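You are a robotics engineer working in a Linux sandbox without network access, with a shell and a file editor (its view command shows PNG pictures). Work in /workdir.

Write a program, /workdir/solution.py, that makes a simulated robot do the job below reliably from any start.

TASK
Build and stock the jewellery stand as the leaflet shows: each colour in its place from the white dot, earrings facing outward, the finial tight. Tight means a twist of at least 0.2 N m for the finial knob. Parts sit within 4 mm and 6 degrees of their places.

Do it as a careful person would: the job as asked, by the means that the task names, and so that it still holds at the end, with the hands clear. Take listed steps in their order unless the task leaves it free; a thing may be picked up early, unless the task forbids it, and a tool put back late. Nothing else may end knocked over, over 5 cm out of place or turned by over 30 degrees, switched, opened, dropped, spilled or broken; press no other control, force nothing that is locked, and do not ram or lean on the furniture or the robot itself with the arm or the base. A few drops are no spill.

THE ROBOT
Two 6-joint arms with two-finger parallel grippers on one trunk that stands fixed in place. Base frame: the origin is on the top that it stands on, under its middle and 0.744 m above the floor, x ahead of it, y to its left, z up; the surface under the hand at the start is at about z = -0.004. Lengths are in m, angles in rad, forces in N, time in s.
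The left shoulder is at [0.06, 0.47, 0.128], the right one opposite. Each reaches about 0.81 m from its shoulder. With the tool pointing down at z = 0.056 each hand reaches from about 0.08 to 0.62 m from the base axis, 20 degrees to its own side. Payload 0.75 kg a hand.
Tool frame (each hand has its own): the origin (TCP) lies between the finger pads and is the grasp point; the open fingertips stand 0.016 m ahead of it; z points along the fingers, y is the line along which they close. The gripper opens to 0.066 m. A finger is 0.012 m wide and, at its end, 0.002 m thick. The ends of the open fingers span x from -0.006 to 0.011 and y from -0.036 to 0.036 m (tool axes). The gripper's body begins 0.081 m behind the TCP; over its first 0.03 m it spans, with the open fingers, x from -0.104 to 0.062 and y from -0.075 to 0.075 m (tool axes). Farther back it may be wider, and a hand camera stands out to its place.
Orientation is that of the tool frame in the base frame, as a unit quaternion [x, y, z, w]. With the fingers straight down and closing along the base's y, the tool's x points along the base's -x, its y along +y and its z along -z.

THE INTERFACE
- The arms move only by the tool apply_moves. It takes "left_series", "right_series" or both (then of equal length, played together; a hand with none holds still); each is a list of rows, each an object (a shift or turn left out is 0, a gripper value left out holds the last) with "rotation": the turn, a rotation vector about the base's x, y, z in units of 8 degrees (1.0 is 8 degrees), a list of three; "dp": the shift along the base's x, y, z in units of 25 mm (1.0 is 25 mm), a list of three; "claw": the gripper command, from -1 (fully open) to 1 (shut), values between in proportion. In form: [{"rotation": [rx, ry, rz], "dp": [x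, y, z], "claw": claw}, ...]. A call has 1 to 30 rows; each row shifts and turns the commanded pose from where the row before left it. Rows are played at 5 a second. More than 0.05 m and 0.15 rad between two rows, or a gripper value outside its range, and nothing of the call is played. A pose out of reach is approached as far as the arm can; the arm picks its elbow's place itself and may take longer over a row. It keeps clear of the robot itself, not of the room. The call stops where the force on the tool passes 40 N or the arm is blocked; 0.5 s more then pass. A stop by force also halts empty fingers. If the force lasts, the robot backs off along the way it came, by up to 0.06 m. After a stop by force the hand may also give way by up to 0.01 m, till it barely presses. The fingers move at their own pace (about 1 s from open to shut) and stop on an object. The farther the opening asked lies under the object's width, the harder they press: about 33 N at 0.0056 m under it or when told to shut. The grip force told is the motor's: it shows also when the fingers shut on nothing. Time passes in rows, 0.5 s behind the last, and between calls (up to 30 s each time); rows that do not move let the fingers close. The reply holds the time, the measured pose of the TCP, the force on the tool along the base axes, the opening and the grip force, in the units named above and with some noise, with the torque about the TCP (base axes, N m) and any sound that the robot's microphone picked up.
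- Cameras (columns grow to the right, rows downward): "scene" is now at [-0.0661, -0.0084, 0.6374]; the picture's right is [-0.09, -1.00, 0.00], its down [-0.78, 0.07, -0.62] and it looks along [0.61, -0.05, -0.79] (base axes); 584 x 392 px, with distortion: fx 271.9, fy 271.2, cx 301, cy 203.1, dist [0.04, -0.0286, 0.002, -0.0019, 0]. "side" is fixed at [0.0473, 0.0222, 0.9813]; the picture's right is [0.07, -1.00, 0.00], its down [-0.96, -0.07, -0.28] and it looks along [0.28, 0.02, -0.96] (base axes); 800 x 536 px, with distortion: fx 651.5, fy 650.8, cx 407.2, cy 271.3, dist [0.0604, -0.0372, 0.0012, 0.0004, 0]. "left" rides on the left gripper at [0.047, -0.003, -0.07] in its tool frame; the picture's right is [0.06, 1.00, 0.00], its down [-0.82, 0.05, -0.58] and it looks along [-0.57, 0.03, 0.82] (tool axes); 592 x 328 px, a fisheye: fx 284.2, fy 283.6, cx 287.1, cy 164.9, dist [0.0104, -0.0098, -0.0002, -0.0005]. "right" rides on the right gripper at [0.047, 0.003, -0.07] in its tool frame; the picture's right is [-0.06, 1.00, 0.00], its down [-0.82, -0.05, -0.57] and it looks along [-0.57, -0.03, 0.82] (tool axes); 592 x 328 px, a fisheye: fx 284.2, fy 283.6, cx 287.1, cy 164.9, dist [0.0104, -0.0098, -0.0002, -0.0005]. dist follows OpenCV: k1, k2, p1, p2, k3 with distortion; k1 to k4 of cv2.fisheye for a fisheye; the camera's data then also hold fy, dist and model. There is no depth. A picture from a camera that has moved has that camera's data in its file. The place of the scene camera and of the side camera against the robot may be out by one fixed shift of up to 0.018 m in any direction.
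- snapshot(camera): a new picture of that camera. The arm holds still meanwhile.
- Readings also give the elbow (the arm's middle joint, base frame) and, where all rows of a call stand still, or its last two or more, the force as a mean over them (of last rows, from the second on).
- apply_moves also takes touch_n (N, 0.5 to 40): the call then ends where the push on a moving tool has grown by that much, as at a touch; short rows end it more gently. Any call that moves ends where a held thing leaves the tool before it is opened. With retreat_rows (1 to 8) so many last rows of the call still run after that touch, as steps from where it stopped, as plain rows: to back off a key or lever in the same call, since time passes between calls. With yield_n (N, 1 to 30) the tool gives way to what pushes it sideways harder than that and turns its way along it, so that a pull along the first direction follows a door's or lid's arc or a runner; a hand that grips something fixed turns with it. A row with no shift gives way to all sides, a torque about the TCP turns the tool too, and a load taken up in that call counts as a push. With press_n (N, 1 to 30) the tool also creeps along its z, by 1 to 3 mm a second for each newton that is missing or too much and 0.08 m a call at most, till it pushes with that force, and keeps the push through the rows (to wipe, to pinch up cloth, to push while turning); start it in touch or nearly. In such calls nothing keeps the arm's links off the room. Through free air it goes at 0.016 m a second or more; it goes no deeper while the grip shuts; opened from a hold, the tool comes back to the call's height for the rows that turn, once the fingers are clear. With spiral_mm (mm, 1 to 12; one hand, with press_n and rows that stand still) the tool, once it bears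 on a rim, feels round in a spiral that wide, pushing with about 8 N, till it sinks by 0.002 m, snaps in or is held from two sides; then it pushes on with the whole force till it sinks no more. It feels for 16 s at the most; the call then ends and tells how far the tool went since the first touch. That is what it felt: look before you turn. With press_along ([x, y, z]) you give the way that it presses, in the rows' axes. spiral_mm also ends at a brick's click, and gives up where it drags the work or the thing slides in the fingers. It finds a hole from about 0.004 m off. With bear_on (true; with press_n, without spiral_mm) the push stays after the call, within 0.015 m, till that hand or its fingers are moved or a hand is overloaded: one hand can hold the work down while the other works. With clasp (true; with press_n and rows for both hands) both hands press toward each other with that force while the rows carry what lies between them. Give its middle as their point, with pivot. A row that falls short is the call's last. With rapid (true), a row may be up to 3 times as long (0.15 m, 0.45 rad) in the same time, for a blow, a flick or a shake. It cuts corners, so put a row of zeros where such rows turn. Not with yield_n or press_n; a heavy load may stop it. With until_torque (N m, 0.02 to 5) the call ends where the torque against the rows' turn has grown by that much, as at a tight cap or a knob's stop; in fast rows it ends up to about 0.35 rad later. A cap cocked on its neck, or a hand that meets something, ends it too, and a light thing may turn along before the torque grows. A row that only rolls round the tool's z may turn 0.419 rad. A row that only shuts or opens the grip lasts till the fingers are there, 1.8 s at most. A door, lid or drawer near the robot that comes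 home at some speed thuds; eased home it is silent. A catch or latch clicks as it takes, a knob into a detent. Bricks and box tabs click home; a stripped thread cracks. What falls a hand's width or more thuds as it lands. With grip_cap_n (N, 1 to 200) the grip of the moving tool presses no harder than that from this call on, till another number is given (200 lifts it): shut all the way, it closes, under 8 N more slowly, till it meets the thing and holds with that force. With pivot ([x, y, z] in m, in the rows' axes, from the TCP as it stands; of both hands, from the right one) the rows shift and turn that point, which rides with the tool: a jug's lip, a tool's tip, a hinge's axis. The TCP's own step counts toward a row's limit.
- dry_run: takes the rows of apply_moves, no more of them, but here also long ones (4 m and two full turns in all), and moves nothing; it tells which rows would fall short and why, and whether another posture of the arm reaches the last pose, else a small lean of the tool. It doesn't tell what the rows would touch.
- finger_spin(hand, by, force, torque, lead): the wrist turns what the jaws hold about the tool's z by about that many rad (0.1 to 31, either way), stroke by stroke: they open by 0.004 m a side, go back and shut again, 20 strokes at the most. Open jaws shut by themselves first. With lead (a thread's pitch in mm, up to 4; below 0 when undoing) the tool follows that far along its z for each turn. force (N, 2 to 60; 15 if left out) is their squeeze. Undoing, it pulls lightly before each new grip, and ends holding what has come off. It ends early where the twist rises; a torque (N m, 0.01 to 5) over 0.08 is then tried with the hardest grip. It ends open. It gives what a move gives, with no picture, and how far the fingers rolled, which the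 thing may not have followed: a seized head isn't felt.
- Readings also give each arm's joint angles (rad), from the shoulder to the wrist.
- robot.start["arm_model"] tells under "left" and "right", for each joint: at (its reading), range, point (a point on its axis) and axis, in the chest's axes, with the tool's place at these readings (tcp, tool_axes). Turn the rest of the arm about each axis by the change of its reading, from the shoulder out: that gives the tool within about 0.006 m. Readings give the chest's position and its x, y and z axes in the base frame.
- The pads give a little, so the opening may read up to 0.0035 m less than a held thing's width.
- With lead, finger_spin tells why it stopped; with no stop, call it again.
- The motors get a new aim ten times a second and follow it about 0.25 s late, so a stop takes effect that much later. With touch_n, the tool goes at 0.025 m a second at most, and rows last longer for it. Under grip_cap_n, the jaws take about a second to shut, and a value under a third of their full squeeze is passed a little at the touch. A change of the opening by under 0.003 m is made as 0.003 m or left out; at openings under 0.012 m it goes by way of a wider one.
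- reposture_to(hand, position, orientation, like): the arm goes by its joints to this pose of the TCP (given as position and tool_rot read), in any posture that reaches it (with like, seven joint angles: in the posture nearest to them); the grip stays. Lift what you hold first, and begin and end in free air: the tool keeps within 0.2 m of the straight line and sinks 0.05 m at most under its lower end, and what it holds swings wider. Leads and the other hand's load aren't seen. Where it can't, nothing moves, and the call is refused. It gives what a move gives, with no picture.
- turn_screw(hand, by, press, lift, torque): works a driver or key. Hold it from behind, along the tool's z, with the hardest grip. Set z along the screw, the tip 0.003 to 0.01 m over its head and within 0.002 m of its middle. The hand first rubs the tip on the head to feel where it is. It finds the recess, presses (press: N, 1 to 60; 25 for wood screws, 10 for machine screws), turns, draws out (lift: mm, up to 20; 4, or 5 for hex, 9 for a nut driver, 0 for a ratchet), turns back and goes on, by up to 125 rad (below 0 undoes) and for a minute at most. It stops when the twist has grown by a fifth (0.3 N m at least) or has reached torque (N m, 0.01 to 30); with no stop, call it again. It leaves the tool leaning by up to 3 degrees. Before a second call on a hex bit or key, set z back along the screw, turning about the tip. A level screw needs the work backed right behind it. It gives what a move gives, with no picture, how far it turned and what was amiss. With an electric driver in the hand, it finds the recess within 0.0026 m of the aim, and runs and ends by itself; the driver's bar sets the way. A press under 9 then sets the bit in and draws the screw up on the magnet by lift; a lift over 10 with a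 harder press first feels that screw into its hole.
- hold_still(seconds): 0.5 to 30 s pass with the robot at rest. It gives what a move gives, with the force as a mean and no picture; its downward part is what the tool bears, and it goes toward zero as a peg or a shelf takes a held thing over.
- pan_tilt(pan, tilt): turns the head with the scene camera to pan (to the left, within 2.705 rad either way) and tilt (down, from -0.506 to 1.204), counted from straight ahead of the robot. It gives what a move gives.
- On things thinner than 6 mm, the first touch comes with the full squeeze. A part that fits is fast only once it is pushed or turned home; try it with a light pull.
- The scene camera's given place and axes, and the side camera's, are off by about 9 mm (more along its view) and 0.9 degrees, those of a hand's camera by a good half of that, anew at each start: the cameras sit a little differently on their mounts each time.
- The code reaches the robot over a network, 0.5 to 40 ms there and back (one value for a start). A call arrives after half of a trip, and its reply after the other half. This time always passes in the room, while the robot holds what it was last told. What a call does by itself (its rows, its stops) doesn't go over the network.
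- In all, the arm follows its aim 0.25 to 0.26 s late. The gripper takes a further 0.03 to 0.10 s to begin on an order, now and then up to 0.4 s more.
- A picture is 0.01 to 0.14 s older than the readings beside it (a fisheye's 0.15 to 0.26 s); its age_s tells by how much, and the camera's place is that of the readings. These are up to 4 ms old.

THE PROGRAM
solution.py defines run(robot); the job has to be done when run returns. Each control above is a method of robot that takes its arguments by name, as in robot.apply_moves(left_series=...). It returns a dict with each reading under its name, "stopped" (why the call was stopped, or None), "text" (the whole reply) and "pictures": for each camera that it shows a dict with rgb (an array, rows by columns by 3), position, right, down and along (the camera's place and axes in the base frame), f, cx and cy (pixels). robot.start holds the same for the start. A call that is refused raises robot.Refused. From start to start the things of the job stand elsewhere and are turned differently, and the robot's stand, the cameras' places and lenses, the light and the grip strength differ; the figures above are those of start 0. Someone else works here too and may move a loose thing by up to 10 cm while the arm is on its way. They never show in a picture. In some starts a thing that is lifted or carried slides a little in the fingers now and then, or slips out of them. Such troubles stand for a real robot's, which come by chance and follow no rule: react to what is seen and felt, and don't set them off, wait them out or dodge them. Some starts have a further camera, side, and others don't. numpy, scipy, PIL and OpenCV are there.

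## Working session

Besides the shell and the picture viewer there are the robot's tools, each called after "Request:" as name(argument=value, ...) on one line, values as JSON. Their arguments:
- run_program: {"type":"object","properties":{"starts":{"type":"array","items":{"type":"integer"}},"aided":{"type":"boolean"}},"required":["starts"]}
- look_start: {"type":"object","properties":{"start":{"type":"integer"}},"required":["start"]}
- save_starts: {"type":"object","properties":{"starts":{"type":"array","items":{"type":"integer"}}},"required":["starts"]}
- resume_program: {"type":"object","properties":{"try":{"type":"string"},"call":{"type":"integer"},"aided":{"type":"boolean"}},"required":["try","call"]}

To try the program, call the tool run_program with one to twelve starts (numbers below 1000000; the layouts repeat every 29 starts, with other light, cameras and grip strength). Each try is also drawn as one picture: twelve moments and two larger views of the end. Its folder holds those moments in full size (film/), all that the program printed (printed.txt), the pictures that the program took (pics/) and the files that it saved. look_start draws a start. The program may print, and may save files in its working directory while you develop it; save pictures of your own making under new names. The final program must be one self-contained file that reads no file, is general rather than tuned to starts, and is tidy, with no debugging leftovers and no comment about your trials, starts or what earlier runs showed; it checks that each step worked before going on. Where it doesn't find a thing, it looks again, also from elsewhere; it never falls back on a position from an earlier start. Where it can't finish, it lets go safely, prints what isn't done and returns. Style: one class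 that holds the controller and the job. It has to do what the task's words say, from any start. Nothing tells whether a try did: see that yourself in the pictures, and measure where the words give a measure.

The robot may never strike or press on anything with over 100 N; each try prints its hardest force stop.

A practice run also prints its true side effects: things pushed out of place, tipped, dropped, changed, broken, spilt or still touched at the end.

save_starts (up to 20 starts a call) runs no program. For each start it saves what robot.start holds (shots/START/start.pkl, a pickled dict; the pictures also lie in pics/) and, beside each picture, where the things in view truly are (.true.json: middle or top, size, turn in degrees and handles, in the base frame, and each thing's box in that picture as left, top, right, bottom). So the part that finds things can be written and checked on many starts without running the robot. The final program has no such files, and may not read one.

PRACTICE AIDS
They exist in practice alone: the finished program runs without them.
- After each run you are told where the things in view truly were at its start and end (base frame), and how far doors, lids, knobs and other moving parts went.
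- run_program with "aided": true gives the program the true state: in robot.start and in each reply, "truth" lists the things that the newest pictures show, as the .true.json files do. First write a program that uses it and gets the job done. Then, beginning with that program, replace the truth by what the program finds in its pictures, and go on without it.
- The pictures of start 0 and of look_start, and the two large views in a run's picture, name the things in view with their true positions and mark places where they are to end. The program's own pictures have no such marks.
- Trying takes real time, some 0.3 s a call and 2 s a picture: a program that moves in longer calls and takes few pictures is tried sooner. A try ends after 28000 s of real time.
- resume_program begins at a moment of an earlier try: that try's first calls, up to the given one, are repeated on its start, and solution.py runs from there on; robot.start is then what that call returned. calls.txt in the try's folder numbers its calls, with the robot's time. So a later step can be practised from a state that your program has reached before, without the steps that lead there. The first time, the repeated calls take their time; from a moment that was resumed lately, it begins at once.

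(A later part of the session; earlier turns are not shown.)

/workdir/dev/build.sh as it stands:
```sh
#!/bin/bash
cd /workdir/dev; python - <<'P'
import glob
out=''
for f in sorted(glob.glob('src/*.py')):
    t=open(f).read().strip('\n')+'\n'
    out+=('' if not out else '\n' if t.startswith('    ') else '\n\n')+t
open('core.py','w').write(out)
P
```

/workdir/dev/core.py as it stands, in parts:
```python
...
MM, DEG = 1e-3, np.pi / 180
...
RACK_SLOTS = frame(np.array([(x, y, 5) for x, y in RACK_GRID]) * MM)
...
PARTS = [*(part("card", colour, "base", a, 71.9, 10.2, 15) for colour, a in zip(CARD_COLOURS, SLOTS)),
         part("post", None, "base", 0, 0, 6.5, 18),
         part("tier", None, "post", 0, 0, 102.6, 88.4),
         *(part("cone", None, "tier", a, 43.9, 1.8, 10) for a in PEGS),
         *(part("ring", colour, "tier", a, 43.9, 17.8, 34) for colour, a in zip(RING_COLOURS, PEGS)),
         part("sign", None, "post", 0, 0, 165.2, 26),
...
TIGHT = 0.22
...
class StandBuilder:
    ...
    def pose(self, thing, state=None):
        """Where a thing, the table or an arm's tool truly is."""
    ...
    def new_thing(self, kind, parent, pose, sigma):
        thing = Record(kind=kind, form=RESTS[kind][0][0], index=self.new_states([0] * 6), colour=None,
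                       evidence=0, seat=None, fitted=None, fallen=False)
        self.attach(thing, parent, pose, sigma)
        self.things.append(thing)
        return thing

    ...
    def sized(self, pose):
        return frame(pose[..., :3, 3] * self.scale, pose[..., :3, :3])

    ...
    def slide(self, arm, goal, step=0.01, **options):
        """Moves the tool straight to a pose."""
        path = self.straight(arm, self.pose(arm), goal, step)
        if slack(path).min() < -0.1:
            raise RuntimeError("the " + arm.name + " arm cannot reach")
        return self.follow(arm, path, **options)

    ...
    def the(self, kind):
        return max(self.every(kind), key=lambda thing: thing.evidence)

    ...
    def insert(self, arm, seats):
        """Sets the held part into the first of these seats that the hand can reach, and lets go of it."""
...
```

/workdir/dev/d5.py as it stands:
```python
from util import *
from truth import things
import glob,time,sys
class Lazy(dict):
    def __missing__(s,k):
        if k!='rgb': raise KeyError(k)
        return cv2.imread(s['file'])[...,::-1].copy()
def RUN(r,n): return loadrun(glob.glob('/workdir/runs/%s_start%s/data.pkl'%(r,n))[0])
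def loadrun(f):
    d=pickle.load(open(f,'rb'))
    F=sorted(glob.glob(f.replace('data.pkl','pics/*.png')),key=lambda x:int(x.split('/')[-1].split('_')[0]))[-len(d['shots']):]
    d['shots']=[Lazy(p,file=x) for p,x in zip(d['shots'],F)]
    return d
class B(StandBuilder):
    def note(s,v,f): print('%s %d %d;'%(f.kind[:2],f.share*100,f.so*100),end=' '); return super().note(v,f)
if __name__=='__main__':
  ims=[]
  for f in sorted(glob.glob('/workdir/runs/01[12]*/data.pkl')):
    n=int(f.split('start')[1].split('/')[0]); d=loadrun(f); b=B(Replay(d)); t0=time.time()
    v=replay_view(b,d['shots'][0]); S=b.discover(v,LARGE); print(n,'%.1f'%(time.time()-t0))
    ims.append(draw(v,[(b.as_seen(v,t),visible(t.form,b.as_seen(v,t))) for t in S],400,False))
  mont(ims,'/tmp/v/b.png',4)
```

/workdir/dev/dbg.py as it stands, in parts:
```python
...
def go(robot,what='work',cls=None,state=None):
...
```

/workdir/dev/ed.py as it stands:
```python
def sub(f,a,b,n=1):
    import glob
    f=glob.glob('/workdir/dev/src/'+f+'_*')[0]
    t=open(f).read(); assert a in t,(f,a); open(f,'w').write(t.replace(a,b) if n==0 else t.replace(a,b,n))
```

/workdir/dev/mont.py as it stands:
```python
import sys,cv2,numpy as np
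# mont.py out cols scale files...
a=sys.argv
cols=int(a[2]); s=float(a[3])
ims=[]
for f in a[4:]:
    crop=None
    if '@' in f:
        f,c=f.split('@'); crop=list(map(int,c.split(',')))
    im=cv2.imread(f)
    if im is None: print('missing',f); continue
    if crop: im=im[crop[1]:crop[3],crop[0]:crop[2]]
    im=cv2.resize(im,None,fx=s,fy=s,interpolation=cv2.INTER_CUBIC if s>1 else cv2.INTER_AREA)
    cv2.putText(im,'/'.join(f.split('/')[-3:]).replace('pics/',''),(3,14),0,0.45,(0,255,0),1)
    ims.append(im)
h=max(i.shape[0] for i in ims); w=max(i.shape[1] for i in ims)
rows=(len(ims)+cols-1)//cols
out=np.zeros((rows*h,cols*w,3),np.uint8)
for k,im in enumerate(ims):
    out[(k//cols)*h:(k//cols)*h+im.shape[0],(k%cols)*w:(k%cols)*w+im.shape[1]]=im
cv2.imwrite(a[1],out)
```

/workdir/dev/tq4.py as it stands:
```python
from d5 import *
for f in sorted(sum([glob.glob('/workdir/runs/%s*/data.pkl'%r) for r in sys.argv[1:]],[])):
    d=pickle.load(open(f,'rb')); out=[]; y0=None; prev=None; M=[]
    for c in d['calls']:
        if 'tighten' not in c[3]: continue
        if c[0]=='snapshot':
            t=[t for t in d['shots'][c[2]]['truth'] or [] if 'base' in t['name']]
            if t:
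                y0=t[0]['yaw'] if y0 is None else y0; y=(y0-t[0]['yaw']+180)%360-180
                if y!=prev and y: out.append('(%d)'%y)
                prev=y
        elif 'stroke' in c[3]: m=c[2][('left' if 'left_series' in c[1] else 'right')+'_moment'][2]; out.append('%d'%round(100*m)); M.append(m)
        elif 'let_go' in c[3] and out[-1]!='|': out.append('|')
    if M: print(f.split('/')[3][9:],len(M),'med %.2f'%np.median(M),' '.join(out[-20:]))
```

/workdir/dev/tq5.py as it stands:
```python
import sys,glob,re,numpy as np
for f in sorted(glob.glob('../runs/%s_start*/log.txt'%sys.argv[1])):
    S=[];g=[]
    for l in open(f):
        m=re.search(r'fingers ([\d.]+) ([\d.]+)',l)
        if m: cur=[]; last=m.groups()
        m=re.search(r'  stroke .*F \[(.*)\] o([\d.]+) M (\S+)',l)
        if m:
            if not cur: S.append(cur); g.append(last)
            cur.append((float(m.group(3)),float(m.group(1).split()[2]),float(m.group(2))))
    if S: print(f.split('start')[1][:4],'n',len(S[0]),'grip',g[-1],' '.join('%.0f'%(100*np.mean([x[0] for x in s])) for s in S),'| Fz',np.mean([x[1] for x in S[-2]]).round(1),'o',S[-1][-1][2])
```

```bash
cd /workdir; cp dev/core.py solution.py; for s in 253 245 254; do echo == $s; grep "TRIAL\|CRANK\|TROUBLE" runs/057_start$s/log.txt | cut -d' ' -f3- | cut -c1-200; grep TEXT runs/057_start$s/log.txt | tail -2 | cut -c1-500; done; cd dev; python tq5.py 057
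```

```text
== 253
CRANK tilt 10 span 90
TRIAL free lead2 step7 X0.09 ran  ang45 M0.03 Fz5 sunk0.0 grip23 base0
TRIAL free lead2 step7 X0.06 ran  ang45 M0.09 Fz7 sunk0.2 grip23 base0
TRIAL free lead2 step7 X0.03 ran  ang45 M0.05 Fz6 sunk0.2 grip23 base0
CRANK tilt 10 span 90
TRIAL deep0 lead4 step7 X0.19 STOP ang6 M-0.17 Fz0 sunk-0.1 grip23 base0
CRANK tilt 10 span 90
TRIAL deep0 lead4 step7 X0.23 STOP ang10 M-0.20 Fz-0 sunk-0.1 grip23 base-2
CRANK tilt 10 span 90
TRIAL deep0 lead4 step7 X0.27 STOP ang12 M-0.16 Fz-0 sunk0.2 grip24 base-3
CRANK tilt 10 span 150
TRIAL deep0 lead4 step7 X0.31 ran  ang44 M0.29 Fz6 sunk1.5 grip23 base0
CRANK tilt 10 span 90
TRIAL deep0 lead2 step7 X0.19 STOP ang5 M-0.14 Fz-0 sunk-0.2 grip23 base1
CRANK tilt 10 span 90
TRIAL deep0 lead2 step7 X0.23 STOP ang10 M-0.16 Fz0 sunk0.5 grip23 base3
CRANK tilt 10 span 90
TRIAL deep0 lead2 step7 X0.27 STOP ang15 M-0.19 Fz-0 sunk0.2 grip23 base6
CRANK tilt 10 span 90
TRIAL deep0 lead2 step7 X0.31 ran  ang44 M0.16 Fz0 sunk0.1 grip23 base12
CRANK tilt 10 span 150
TRIAL deep6 lead4 step7 X0.19 STOP ang21 M-0.07 Fz-0 sunk2.3 grip23 base0
CRANK tilt 10 span 90
TRIAL deep6 lead4 step7 X0.23 ran  ang45 M0.13 Fz-0 sunk2.1 grip23 base2
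CRANK tilt 10 span 150
TRIAL deep0 lead4 step2 X0.19 ran  ang44 M0.26 Fz4 sunk1.3 grip23 base0
CRANK tilt 10 span 150
TRIAL deep0 lead8 step7 X0.19 STOP ang3 M-0.16 Fz-0 sunk-0.4 grip23 base-2
CRANK tilt 10 span 150
TRIAL deep0 lead8 step7 X0.23 STOP ang7 M-0.13 Fz-2 sunk-0.8 grip23 base0
CRANK tilt 10 span 150
TRIAL deep0 lead8 step7 X0.27 STOP ang28 M-0.05 Fz-1 sunk1.2 grip23 base0
CRANK tilt 10 span 150
TRIAL deep0 lead8 step7 X0.31 ran  ang45 M0.20 Fz7 sunk2.4 grip23 base0
TRIAL yaw 75.0
CRANK tilt 10 span 150
TRIAL spin None
TRIAL yaw 25.0
704 t1208 TEXT ['stopped in row 6 (left hand): the torque grew by the amount asked; the commanded pose is now the measured one']
727 t1251 TEXT ['fingers rolled: 0.995', 'strokes: 1']
== 245
CRANK tilt 10 span 90
TRIAL free lead2 step7 X0.09 ran  ang45 M0.04 Fz1 sunk0.1 grip24 base0
TRIAL free lead2 step7 X0.06 ran  ang45 M0.03 Fz2 sunk-0.1 grip24 base0
TRIAL free lead2 step7 X0.03 ran  ang45 M0.06 Fz-1 sunk0.1 grip24 base0
CRANK tilt 10 span 90
TRIAL deep0 lead4 step7 X0.19 STOP ang9 M-0.11 Fz0 sunk-1.4 grip25 base0
CRANK tilt 10 span 90
TRIAL deep0 lead4 step7 X0.23 STOP ang14 M-0.15 Fz1 sunk-0.7 grip24 base0
CRANK tilt 10 span 90
TRIAL deep0 lead4 step7 X0.27 STOP ang18 M-0.09 Fz-1 sunk0.2 grip24 base4
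CRANK tilt 10 span 90
TRIAL deep0 lead4 step7 X0.31 ran  ang44 M0.24 Fz5 sunk1.1 grip24 base4
CRANK tilt 20 span 150
TRIAL deep0 lead2 step7 X0.19 STOP ang21 M-0.07 Fz-0 sunk-0.9 grip24 base2
CRANK tilt 10 span 90
TRIAL deep0 lead2 step7 X0.23 STOP ang15 M-0.11 Fz-0 sunk0.4 grip24 base3
CRANK tilt 10 span 90
TRIAL deep0 lead2 step7 X0.27 STOP ang30 M-0.03 Fz0 sunk0.5 grip24 base17
CRANK tilt 10 span 90
TRIAL deep0 lead2 step7 X0.31 ran  ang44 M0.22 Fz3 sunk0.4 grip25 base18
CRANK tilt 10 span 90
TRIAL deep6 lead4 step7 X0.19 STOP ang3 M-0.09 Fz-1 sunk0.2 grip24 base-2
CRANK tilt 10 span 90
TRIAL deep6 lead4 step7 X0.23 STOP ang10 M-0.15 Fz-0 sunk0.1 grip24 base1
CRANK tilt 10 span 90
TRIAL deep6 lead4 step7 X0.27 ran  ang44 M0.22 Fz2 sunk1.7 grip24 base4
CRANK tilt 10 span 90
TRIAL deep0 lead4 step2 X0.19 STOP ang19 M0.01 Fz3 sunk0.7 grip24 base0
CRANK tilt 10 span 90
TRIAL deep0 lead4 step2 X0.23 ran  ang44 M0.24 Fz3 sunk1.3 grip24 base2
CRANK tilt 10 span 90
TRIAL deep0 lead8 step7 X0.19 STOP ang18 M-0.04 Fz2 sunk1.4 grip24 base0
CRANK tilt 10 span 90
TRIAL deep0 lead8 step7 X0.23 STOP ang21 M-0.01 Fz0 sunk2.1 grip24 base0
CRANK tilt 10 span 90
TRIAL deep0 lead8 step7 X0.27 ran  ang44 M0.22 Fz5 sunk2.6 grip24 base0
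TRIAL yaw 137.0
CRANK tilt 10 span 150
TRIAL spin None
TRIAL yaw 82.0
747 t1266 TEXT ['stopped in row 4 (left hand): the torque grew by the amount asked; the commanded pose is now the measured one']
771 t1311 TEXT ['fingers rolled: 0.995', 'strokes: 1']
== 254
CRANK tilt 10 span 150
TRIAL free lead2 step7 X0.09 ran  ang45 M0.05 Fz4 sunk0.2 grip23 base0
TRIAL free lead2 step7 X0.06 ran  ang45 M0.05 Fz5 sunk0.0 grip23 base0
TRIAL free lead2 step7 X0.03 ran  ang45 M0.05 Fz6 sunk0.1 grip23 base0
CRANK tilt 10 span 150
TRIAL deep0 lead4 step7 X0.19 STOP ang4 M-0.14 Fz-2 sunk-1.4 grip23 base-1
CRANK tilt 10 span 150
TRIAL deep0 lead4 step7 X0.23 STOP ang15 M-0.21 Fz0 sunk-0.6 grip23 base-1
CRANK tilt 10 span 150
TRIAL deep0 lead4 step7 X0.27 STOP ang17 M-0.15 Fz0 sunk-0.7 grip23 base1
CRANK tilt 0 span 150
TRIAL deep0 lead4 step7 X0.31 ran  ang44 M0.20 Fz0 sunk0.6 grip23 base1
CRANK tilt 0 span 150
TRIAL deep0 lead2 step7 X0.19 STOP ang3 M-0.15 Fz3 sunk0.0 grip23 base7
CRANK tilt 0 span 150
TRIAL deep0 lead2 step7 X0.23 STOP ang18 M-0.02 Fz-0 sunk0.0 grip23 base5
CRANK tilt 10 span 150
TRIAL deep0 lead2 step7 X0.27 STOP ang34 M0.01 Fz1 sunk0.4 grip23 base0
CRANK tilt 10 span 150
TRIAL deep0 lead2 step7 X0.31 ran  ang45 M0.19 Fz5 sunk0.7 grip23 base1
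CRANK tilt 0 span 150
TRIAL deep6 lead4 step7 X0.19 STOP ang10 M-0.04 Fz2 sunk2.0 grip23 base3
CRANK tilt 0 span 150
TRIAL deep6 lead4 step7 X0.23 STOP ang26 M0.01 Fz0 sunk1.3 grip22 base7
CRANK tilt 0 span 150
TRIAL deep6 lead4 step7 X0.27 ran  ang44 M0.20 Fz-0 sunk2.4 grip23 base11
CRANK tilt 0 span 150
TRIAL deep0 lead4 step2 X0.19 STOP ang10 M-0.02 Fz-1 sunk0.1 grip22 base0
CRANK tilt 0 span 150
TRIAL deep0 lead4 step2 X0.23 STOP ang25 M-0.05 Fz-0 sunk0.4 grip24 base10
CRANK tilt 0 span 150
TRIAL deep0 lead4 step2 X0.27 ran  ang44 M0.26 Fz0 sunk0.4 grip23 base2
CRANK tilt 0 span 150
TRIAL deep0 lead8 step7 X0.19 STOP ang7 M-0.16 Fz6 sunk0.3 grip23 base0
CRANK tilt 0 span 150
TRIAL deep0 lead8 step7 X0.23 STOP ang14 M-0.17 Fz7 sunk1.0 grip23 base0
CRANK tilt 0 span 150
TRIAL deep0 lead8 step7 X0.27 STOP ang15 M-0.24 Fz0 sunk0.9 grip23 base0
CRANK tilt 0 span 150
TRIAL deep0 lead8 step7 X0.31 STOP ang16 M-0.25 Fz1 sunk0.7 grip23 base0
CRANK tilt 0 span 150
TRIAL deep0 lead8 step7 X0.35 ran  ang44 M0.16 Fz-0 sunk1.1 grip23 base0
TRIAL yaw -136.0
CRANK tilt 10 span 150
TRIAL spin None
TRIAL yaw -160.0
679 t1159 TEXT ['stopped in row 4 (left hand): the torque grew by the amount asked; the commanded pose is now the measured one']
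703 t1238 TEXT ['fingers rolled: 0.995', 'strokes: 3']
245/ n 6 grip ('24.0', '24.1') 3 5 3 3 4 5 4 6 4 6 4 5 5 5 2 5 5 4 3 5 5 4 3 5 17 | Fz 2.8 o 24.0
253/ n 6 grip ('24.7', '22.8') 6 5 4 4 6 5 6 4 5 5 6 5 3 5 5 5 5 5 5 19 | Fz 3.0 o 24.5
254/ n 10 grip ('25.4', '23.2') 4 6 6 5 5 5 6 5 6 4 4 23 | Fz 4.0 o 25.4
```

```bash
cd /workdir/dev; python - <<'P'
from ed import sub
sub('7','''        Once the twist rises the hand bears down a little, so that the stand does not turn along on the table."""
''','''        Once the twist rises the hand bears down a little, so that the stand does not turn along on the table.
        Where the fingers slip, a brisk swing now and then twists harder than small steps do."""
''')
sub('7','''            angle = min(span, angle + (7.5 if rising else 15) * DEG)
''','''            swing = not turning and min(twists[-8:]) > TIGHT / 2 and len(twists) % 7 == 0
            angle = min(span, angle + (30 if swing else 7.5 if rising else 15) * DEG)
''')
sub('7','''            if not self.slide(arm, goal, 0.015, free=False):''','''            if not self.slide(arm, goal, 0.025 if swing else 0.015, free=False):''')
P
./build.sh; awk 'length>120' core.py; cp core.py final_v6.py; cat > sol_tq2.py <<'P'
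import os; os.environ['OPENBLAS_NUM_THREADS']='1'
import sys; sys.path.insert(0,'/workdir/dev')
from dbg import *
class T(D):
    def read_rack(s):
        for slot in RACK_SLOTS: s.new_thing('card',s.the('rack'),s.pose(s.the('rack'))@s.sized(slot),[1]*6)
def run(robot):
    core.PARTS[:]=[p for p in core.PARTS if p.kind in('post','tier','sign','finial')]
    go(robot,'work',T)
P
python -c "import sol_tq2"; cp sol_tq2.py ../solution.py
python mont.py /tmp/v/b.png 4 0.62 $(ls ../runs/056_start249/pics/*.png | sort -t/ -k5 -n | tail -14 | head -8)
```

```text
(no output)
```

View /tmp/v/b.png

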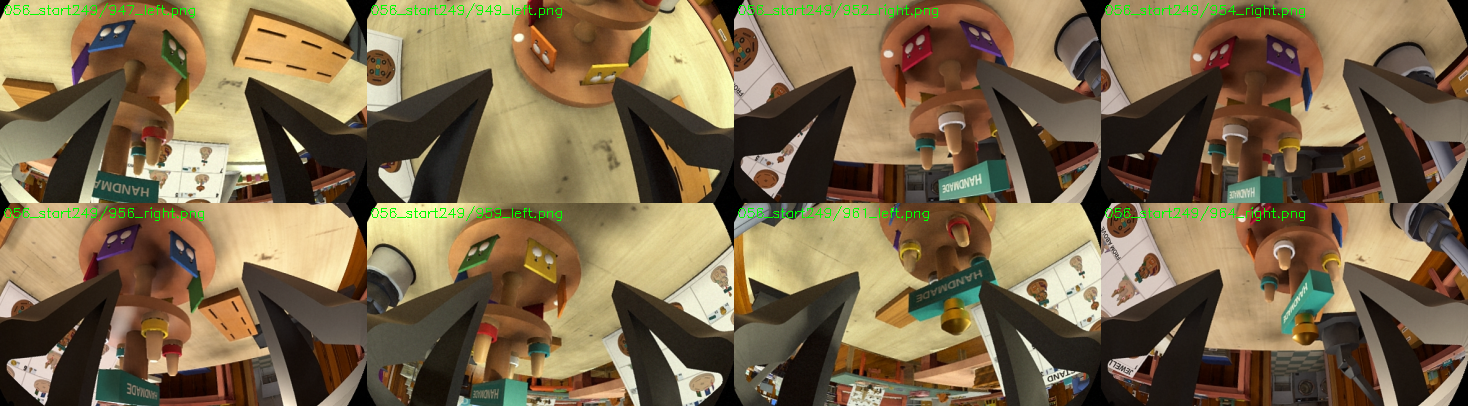

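Request:
run_program(starts=[253,245,211], aided=true)

```text
start 253: the program ran to its end; ended at 1002 s after 610 calls; force stops 0; side effects: none; picture: runs/058_start253/film.png
truly, at the start (base frame, m): jewellery stand base middle [0.266, 0.015, 0.012], turned 92.0 degrees; stand post middle [0.303, -0.179, 0.095], turned 96.0 degrees; ring tier middle [0.423, 0.235, 0.029], turned -70.0 degrees; header sign middle [0.418, 0.115, 0.011], turned 38.0 degrees; ring cone middle [0.493, -0.335, 0.023], turned -94.0 degrees; resin ring middle [0.448, 0.043, 0.004], turned 174.0 degrees; ring cone middle [0.331, -0.28, 0.023], turned 20.0 degrees; resin ring middle [0.414, -0.41, 0.004], turned 23.0 degrees; ring cone middle [0.382, -0.121, 0.023], turned 156.0 degrees; resin ring middle [0.13, -0.301, 0.004], turned 12.0 degrees; ring cone middle [0.358, -0.219, 0.023], turned 116.0 degrees; resin ring middle [0.536, -0.209, 0.004], turned 119.0 degrees; drop earring card middle [0.285, 0.293, 0.032], turned -72.0 degrees; drop earring card middle [0.262, 0.214, 0.032], turned -72.0 degrees; drop earring card middle [0.221, 0.345, 0.032], turned -72.0 degrees; drop earring card middle [0.306, 0.227, 0.032], turned -72.0 degrees
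truly, at the end (base frame, m): jewellery stand base middle [0.266, 0.014, 0.012], turned 81.0 degrees; stand post middle [0.266, 0.014, 0.1], turned 171.0 degrees; ring tier middle [0.266, 0.014, 0.132], turned 171.0 degrees; header sign middle [0.266, 0.014, 0.174], turned -99.0 degrees; ring cone middle [0.493, -0.335, 0.023], turned -94.0 degrees; resin ring middle [0.448, 0.043, 0.004], turned 174.0 degrees; ring cone middle [0.331, -0.28, 0.023], turned 20.0 degrees; resin ring middle [0.414, -0.41, 0.004], turned 23.0 degrees; ring cone middle [0.382, -0.121, 0.023], turned 156.0 degrees; resin ring middle [0.13, -0.301, 0.004], turned 12.0 degrees; ring cone middle [0.358, -0.219, 0.023], turned 116.0 degrees; resin ring middle [0.536, -0.209, 0.004], turned 119.0 degrees; drop earring card middle [0.285, 0.293, 0.032], turned -72.0 degrees; drop earring card middle [0.262, 0.214, 0.032], turned -72.0 degrees; drop earring card middle [0.221, 0.345, 0.032], turned -72.0 degrees; drop earring card middle [0.306, 0.227, 0.032], turned -72.0 degrees
fitted 4 cpu 52

start 245: the program ran to its end; ended at 1010 s after 596 calls; force stops 0; side effects: none; picture: runs/058_start245/film.png
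truly, at the start (base frame, m): jewellery stand base middle [0.32, 0.023, 0.003], turned -169.0 degrees; stand post middle [0.54, -0.298, 0.084], turned -133.0 degrees; ring tier middle [0.415, 0.312, 0.019], turned 1.0 degrees; header sign middle [0.462, 0.021, 0.003], turned -70.0 degrees; ring cone middle [0.432, -0.38, 0.014], turned -20.0 degrees; resin ring middle [0.146, -0.297, -0.005], turned -165.0 degrees; ring cone middle [0.243, -0.126, 0.014], turned -40.0 degrees; resin ring middle [0.313, -0.31, -0.005], turned 115.0 degrees; ring cone middle [0.366, -0.371, 0.014], turned -66.0 degrees; resin ring middle [0.378, -0.107, -0.005], turned 9.0 degrees; ring cone middle [0.45, -0.111, 0.014], turned 164.0 degrees; resin ring middle [0.629, -0.317, -0.005], turned 10.0 degrees; drop earring card middle [0.241, 0.273, 0.023], turned -78.0 degrees; drop earring card middle [0.212, 0.198, 0.023], turned -78.0 degrees; drop earring card middle [0.183, 0.329, 0.023], turned -78.0 degrees; drop earring card middle [0.255, 0.207, 0.023], turned -78.0 degrees
truly, at the end (base frame, m): jewellery stand base middle [0.32, 0.023, 0.003], turned -172.0 degrees; stand post middle [0.32, 0.023, 0.09], turned 10.0 degrees; ring tier middle [0.32, 0.024, 0.121], turned -172.0 degrees; header sign middle [0.32, 0.024, 0.162], turned 9.0 degrees; ring cone middle [0.432, -0.38, 0.014], turned -20.0 degrees; resin ring middle [0.146, -0.297, -0.005], turned -165.0 degrees; ring cone middle [0.243, -0.126, 0.014], turned -40.0 degrees; resin ring middle [0.313, -0.31, -0.005], turned 115.0 degrees; ring cone middle [0.366, -0.371, 0.014], turned -66.0 degrees; resin ring middle [0.378, -0.107, -0.005], turned 9.0 degrees; ring cone middle [0.45, -0.111, 0.014], turned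 164.0 degrees; resin ring middle [0.629, -0.317, -0.005], turned 10.0 degrees; drop earring card middle [0.241, 0.273, 0.023], turned -78.0 degrees; drop earring card middle [0.212, 0.198, 0.023], turned -78.0 degrees; drop earring card middle [0.183, 0.329, 0.023], turned -78.0 degrees; drop earring card middle [0.255, 0.207, 0.023], turned -78.0 degrees
fitted 4 cpu 33

start 211: the program ran to its end; ended at 815 s after 475 calls; force stops 0; side effects: none; picture: runs/058_start211/film.png
truly, at the start (base frame, m): jewellery stand base middle [0.19, 0.131, 0.008], turned -106.0 degrees; stand post middle [0.412, 0.085, 0.095], turned -9.0 degrees; ring tier middle [0.43, 0.366, 0.026], turned 100.0 degrees; header sign middle [0.348, 0.15, 0.008], turned -84.0 degrees; ring cone middle [0.307, -0.129, 0.02], turned -32.0 degrees; resin ring middle [0.352, -0.286, 0.0], turned 98.0 degrees; ring cone middle [0.192, -0.109, 0.02], turned -85.0 degrees; resin ring middle [0.269, -0.078, 0.0], turned -4.0 degrees; ring cone middle [0.282, -0.278, 0.02], turned -151.0 degrees; resin ring middle [0.454, 0.04, 0.0], turned 178.0 degrees; ring cone middle [0.435, -0.194, 0.02], turned -94.0 degrees; resin ring middle [0.49, 0.137, 0.0], turned -78.0 degrees; drop earring card middle [0.271, 0.392, 0.03], turned -122.0 degrees; drop earring card middle [0.192, 0.356, 0.03], turned -122.0 degrees; drop earring card middle [0.268, 0.478, 0.03], turned -122.0 degrees; drop earring card middle [0.232, 0.331, 0.03], turned -122.0 degrees
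truly, at the end (base frame, m): jewellery stand base middle [0.19, 0.13, 0.008], turned -107.0 degrees; stand post middle [0.189, 0.131, 0.101], turned -16.0 degrees; ring tier middle [0.19, 0.131, 0.135], turned -17.0 degrees; header sign middle [0.19, 0.131, 0.179], turned -107.0 degrees; ring cone middle [0.307, -0.129, 0.02], turned -32.0 degrees; resin ring middle [0.352, -0.286, 0.0], turned 98.0 degrees; ring cone middle [0.192, -0.109, 0.02], turned -85.0 degrees; resin ring middle [0.269, -0.078, 0.0], turned -4.0 degrees; ring cone middle [0.282, -0.278, 0.02], turned -151.0 degrees; resin ring middle [0.454, 0.04, 0.0], turned 178.0 degrees; ring cone middle [0.435, -0.194, 0.02], turned -94.0 degrees; resin ring middle [0.49, 0.137, 0.0], turned -78.0 degrees; drop earring card middle [0.271, 0.392, 0.03], turned -122.0 degrees; drop earring card middle [0.192, 0.356, 0.03], turned -122.0 degrees; drop earring card middle [0.268, 0.478, 0.03], turned -122.0 degrees; drop earring card middle [0.232, 0.331, 0.03], turned -122.0 degrees
fitted 4 cpu 36
```

```bash
cd /workdir; cp dev/core.py solution.py; cd dev; python tq5.py 058; sed 's/out\[-20:\]/out[-75:]/' tq4.py > tq6.py; python tq6.py 058
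```

```text
211/ n 10 grip ('26.0', '27.1') 3 3 4 4 3 4 5 4 5 4 5 5 4 4 5 19 | Fz 6.0 o 25.7
245/ n 6 grip ('23.8', '23.9') 4 6 5 2 5 4 5 5 4 4 5 4 5 5 7 6 4 4 3 4 6 6 6 6 6 8 22 22 | Fz 4.2 o 24.0
253/ n 6 grip ('24.7', '23.0') 5 5 5 5 6 6 6 4 5 6 4 6 6 5 7 6 7 5 4 6 9 22 20 21 22 22 32 | Fz 4.1 o 24.7
211 157 med 0.04 8 3 3 7 4 4 -1 4 8 3 | 5 8 8 5 3 4 6 3 6 6 | 6 2 4 9 5 5 5 6 2 3 | 5 2 1 6 6 0 5 9 3 6 | 6 2 6 5 3 5 1 3 5 3 | 6 5 5 4 5 1 5 7 4 5 | 1 3 16 29 30 27 29 | (1)
245 175 med 0.05 1 | 1 1 4 4 6 5 | 5 6 7 8 4 6 | 8 6 9 4 4 4 | 7 8 3 5 7 6 | 1 5 6 6 9 6 | 2 5 5 4 7 10 | 4 8 6 4 9 18 | 18 28 23 17 (1) 20 26 (2) 24 16 32 19 13 27 | 23 14 29 22 11 25 28 (3) |
253 171 med 0.06 -1 8 6 2 | 4 5 7 4 9 5 | 8 5 6 5 9 23 | 22 33 23 15 21 22 (2) 19 16 31 19 18 | 19 17 28 (4) 18 14 27 22 16 | 24 17 28 20 (5) 14 27 24 14 25 | 26 12 23 22 17 25 27 (7) | 27 17 20 26 16 22 29 (11) 25 13 | 32 |
```

```bash
cd /workdir; cmp dev/final_v6.py solution.py && echo same; head -22 solution.py; grep -n "open(\|pickle\|truth\|print(" solution.py
```

```text
same
"""Builds and stocks the jewellery stand.

The parts are found and measured by fitting the edges of their shapes to camera pictures.
One Kalman filter holds their poses together with the errors of the arms and cameras.
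Each part is looked at before it is taken, in the fingers, and again once it is let go.
"""
from contextlib import contextmanager, suppress
from itertools import islice
from types import SimpleNamespace as Record

import cv2
import numpy as np
from scipy.optimize import linear_sum_assignment
from scipy.spatial.distance import cdist
from scipy.spatial.transform import Rotation

MM, DEG = 1e-3, np.pi / 180
UP = np.array([0.0, 0.0, 1.0])


# Poses are 4 x 4 matrices; these helpers take single ones or stacks of them.

2034:            print("Stopped at: %s (%s). Not done: %s." % (names[0], trouble, ", ".join(names)))
```

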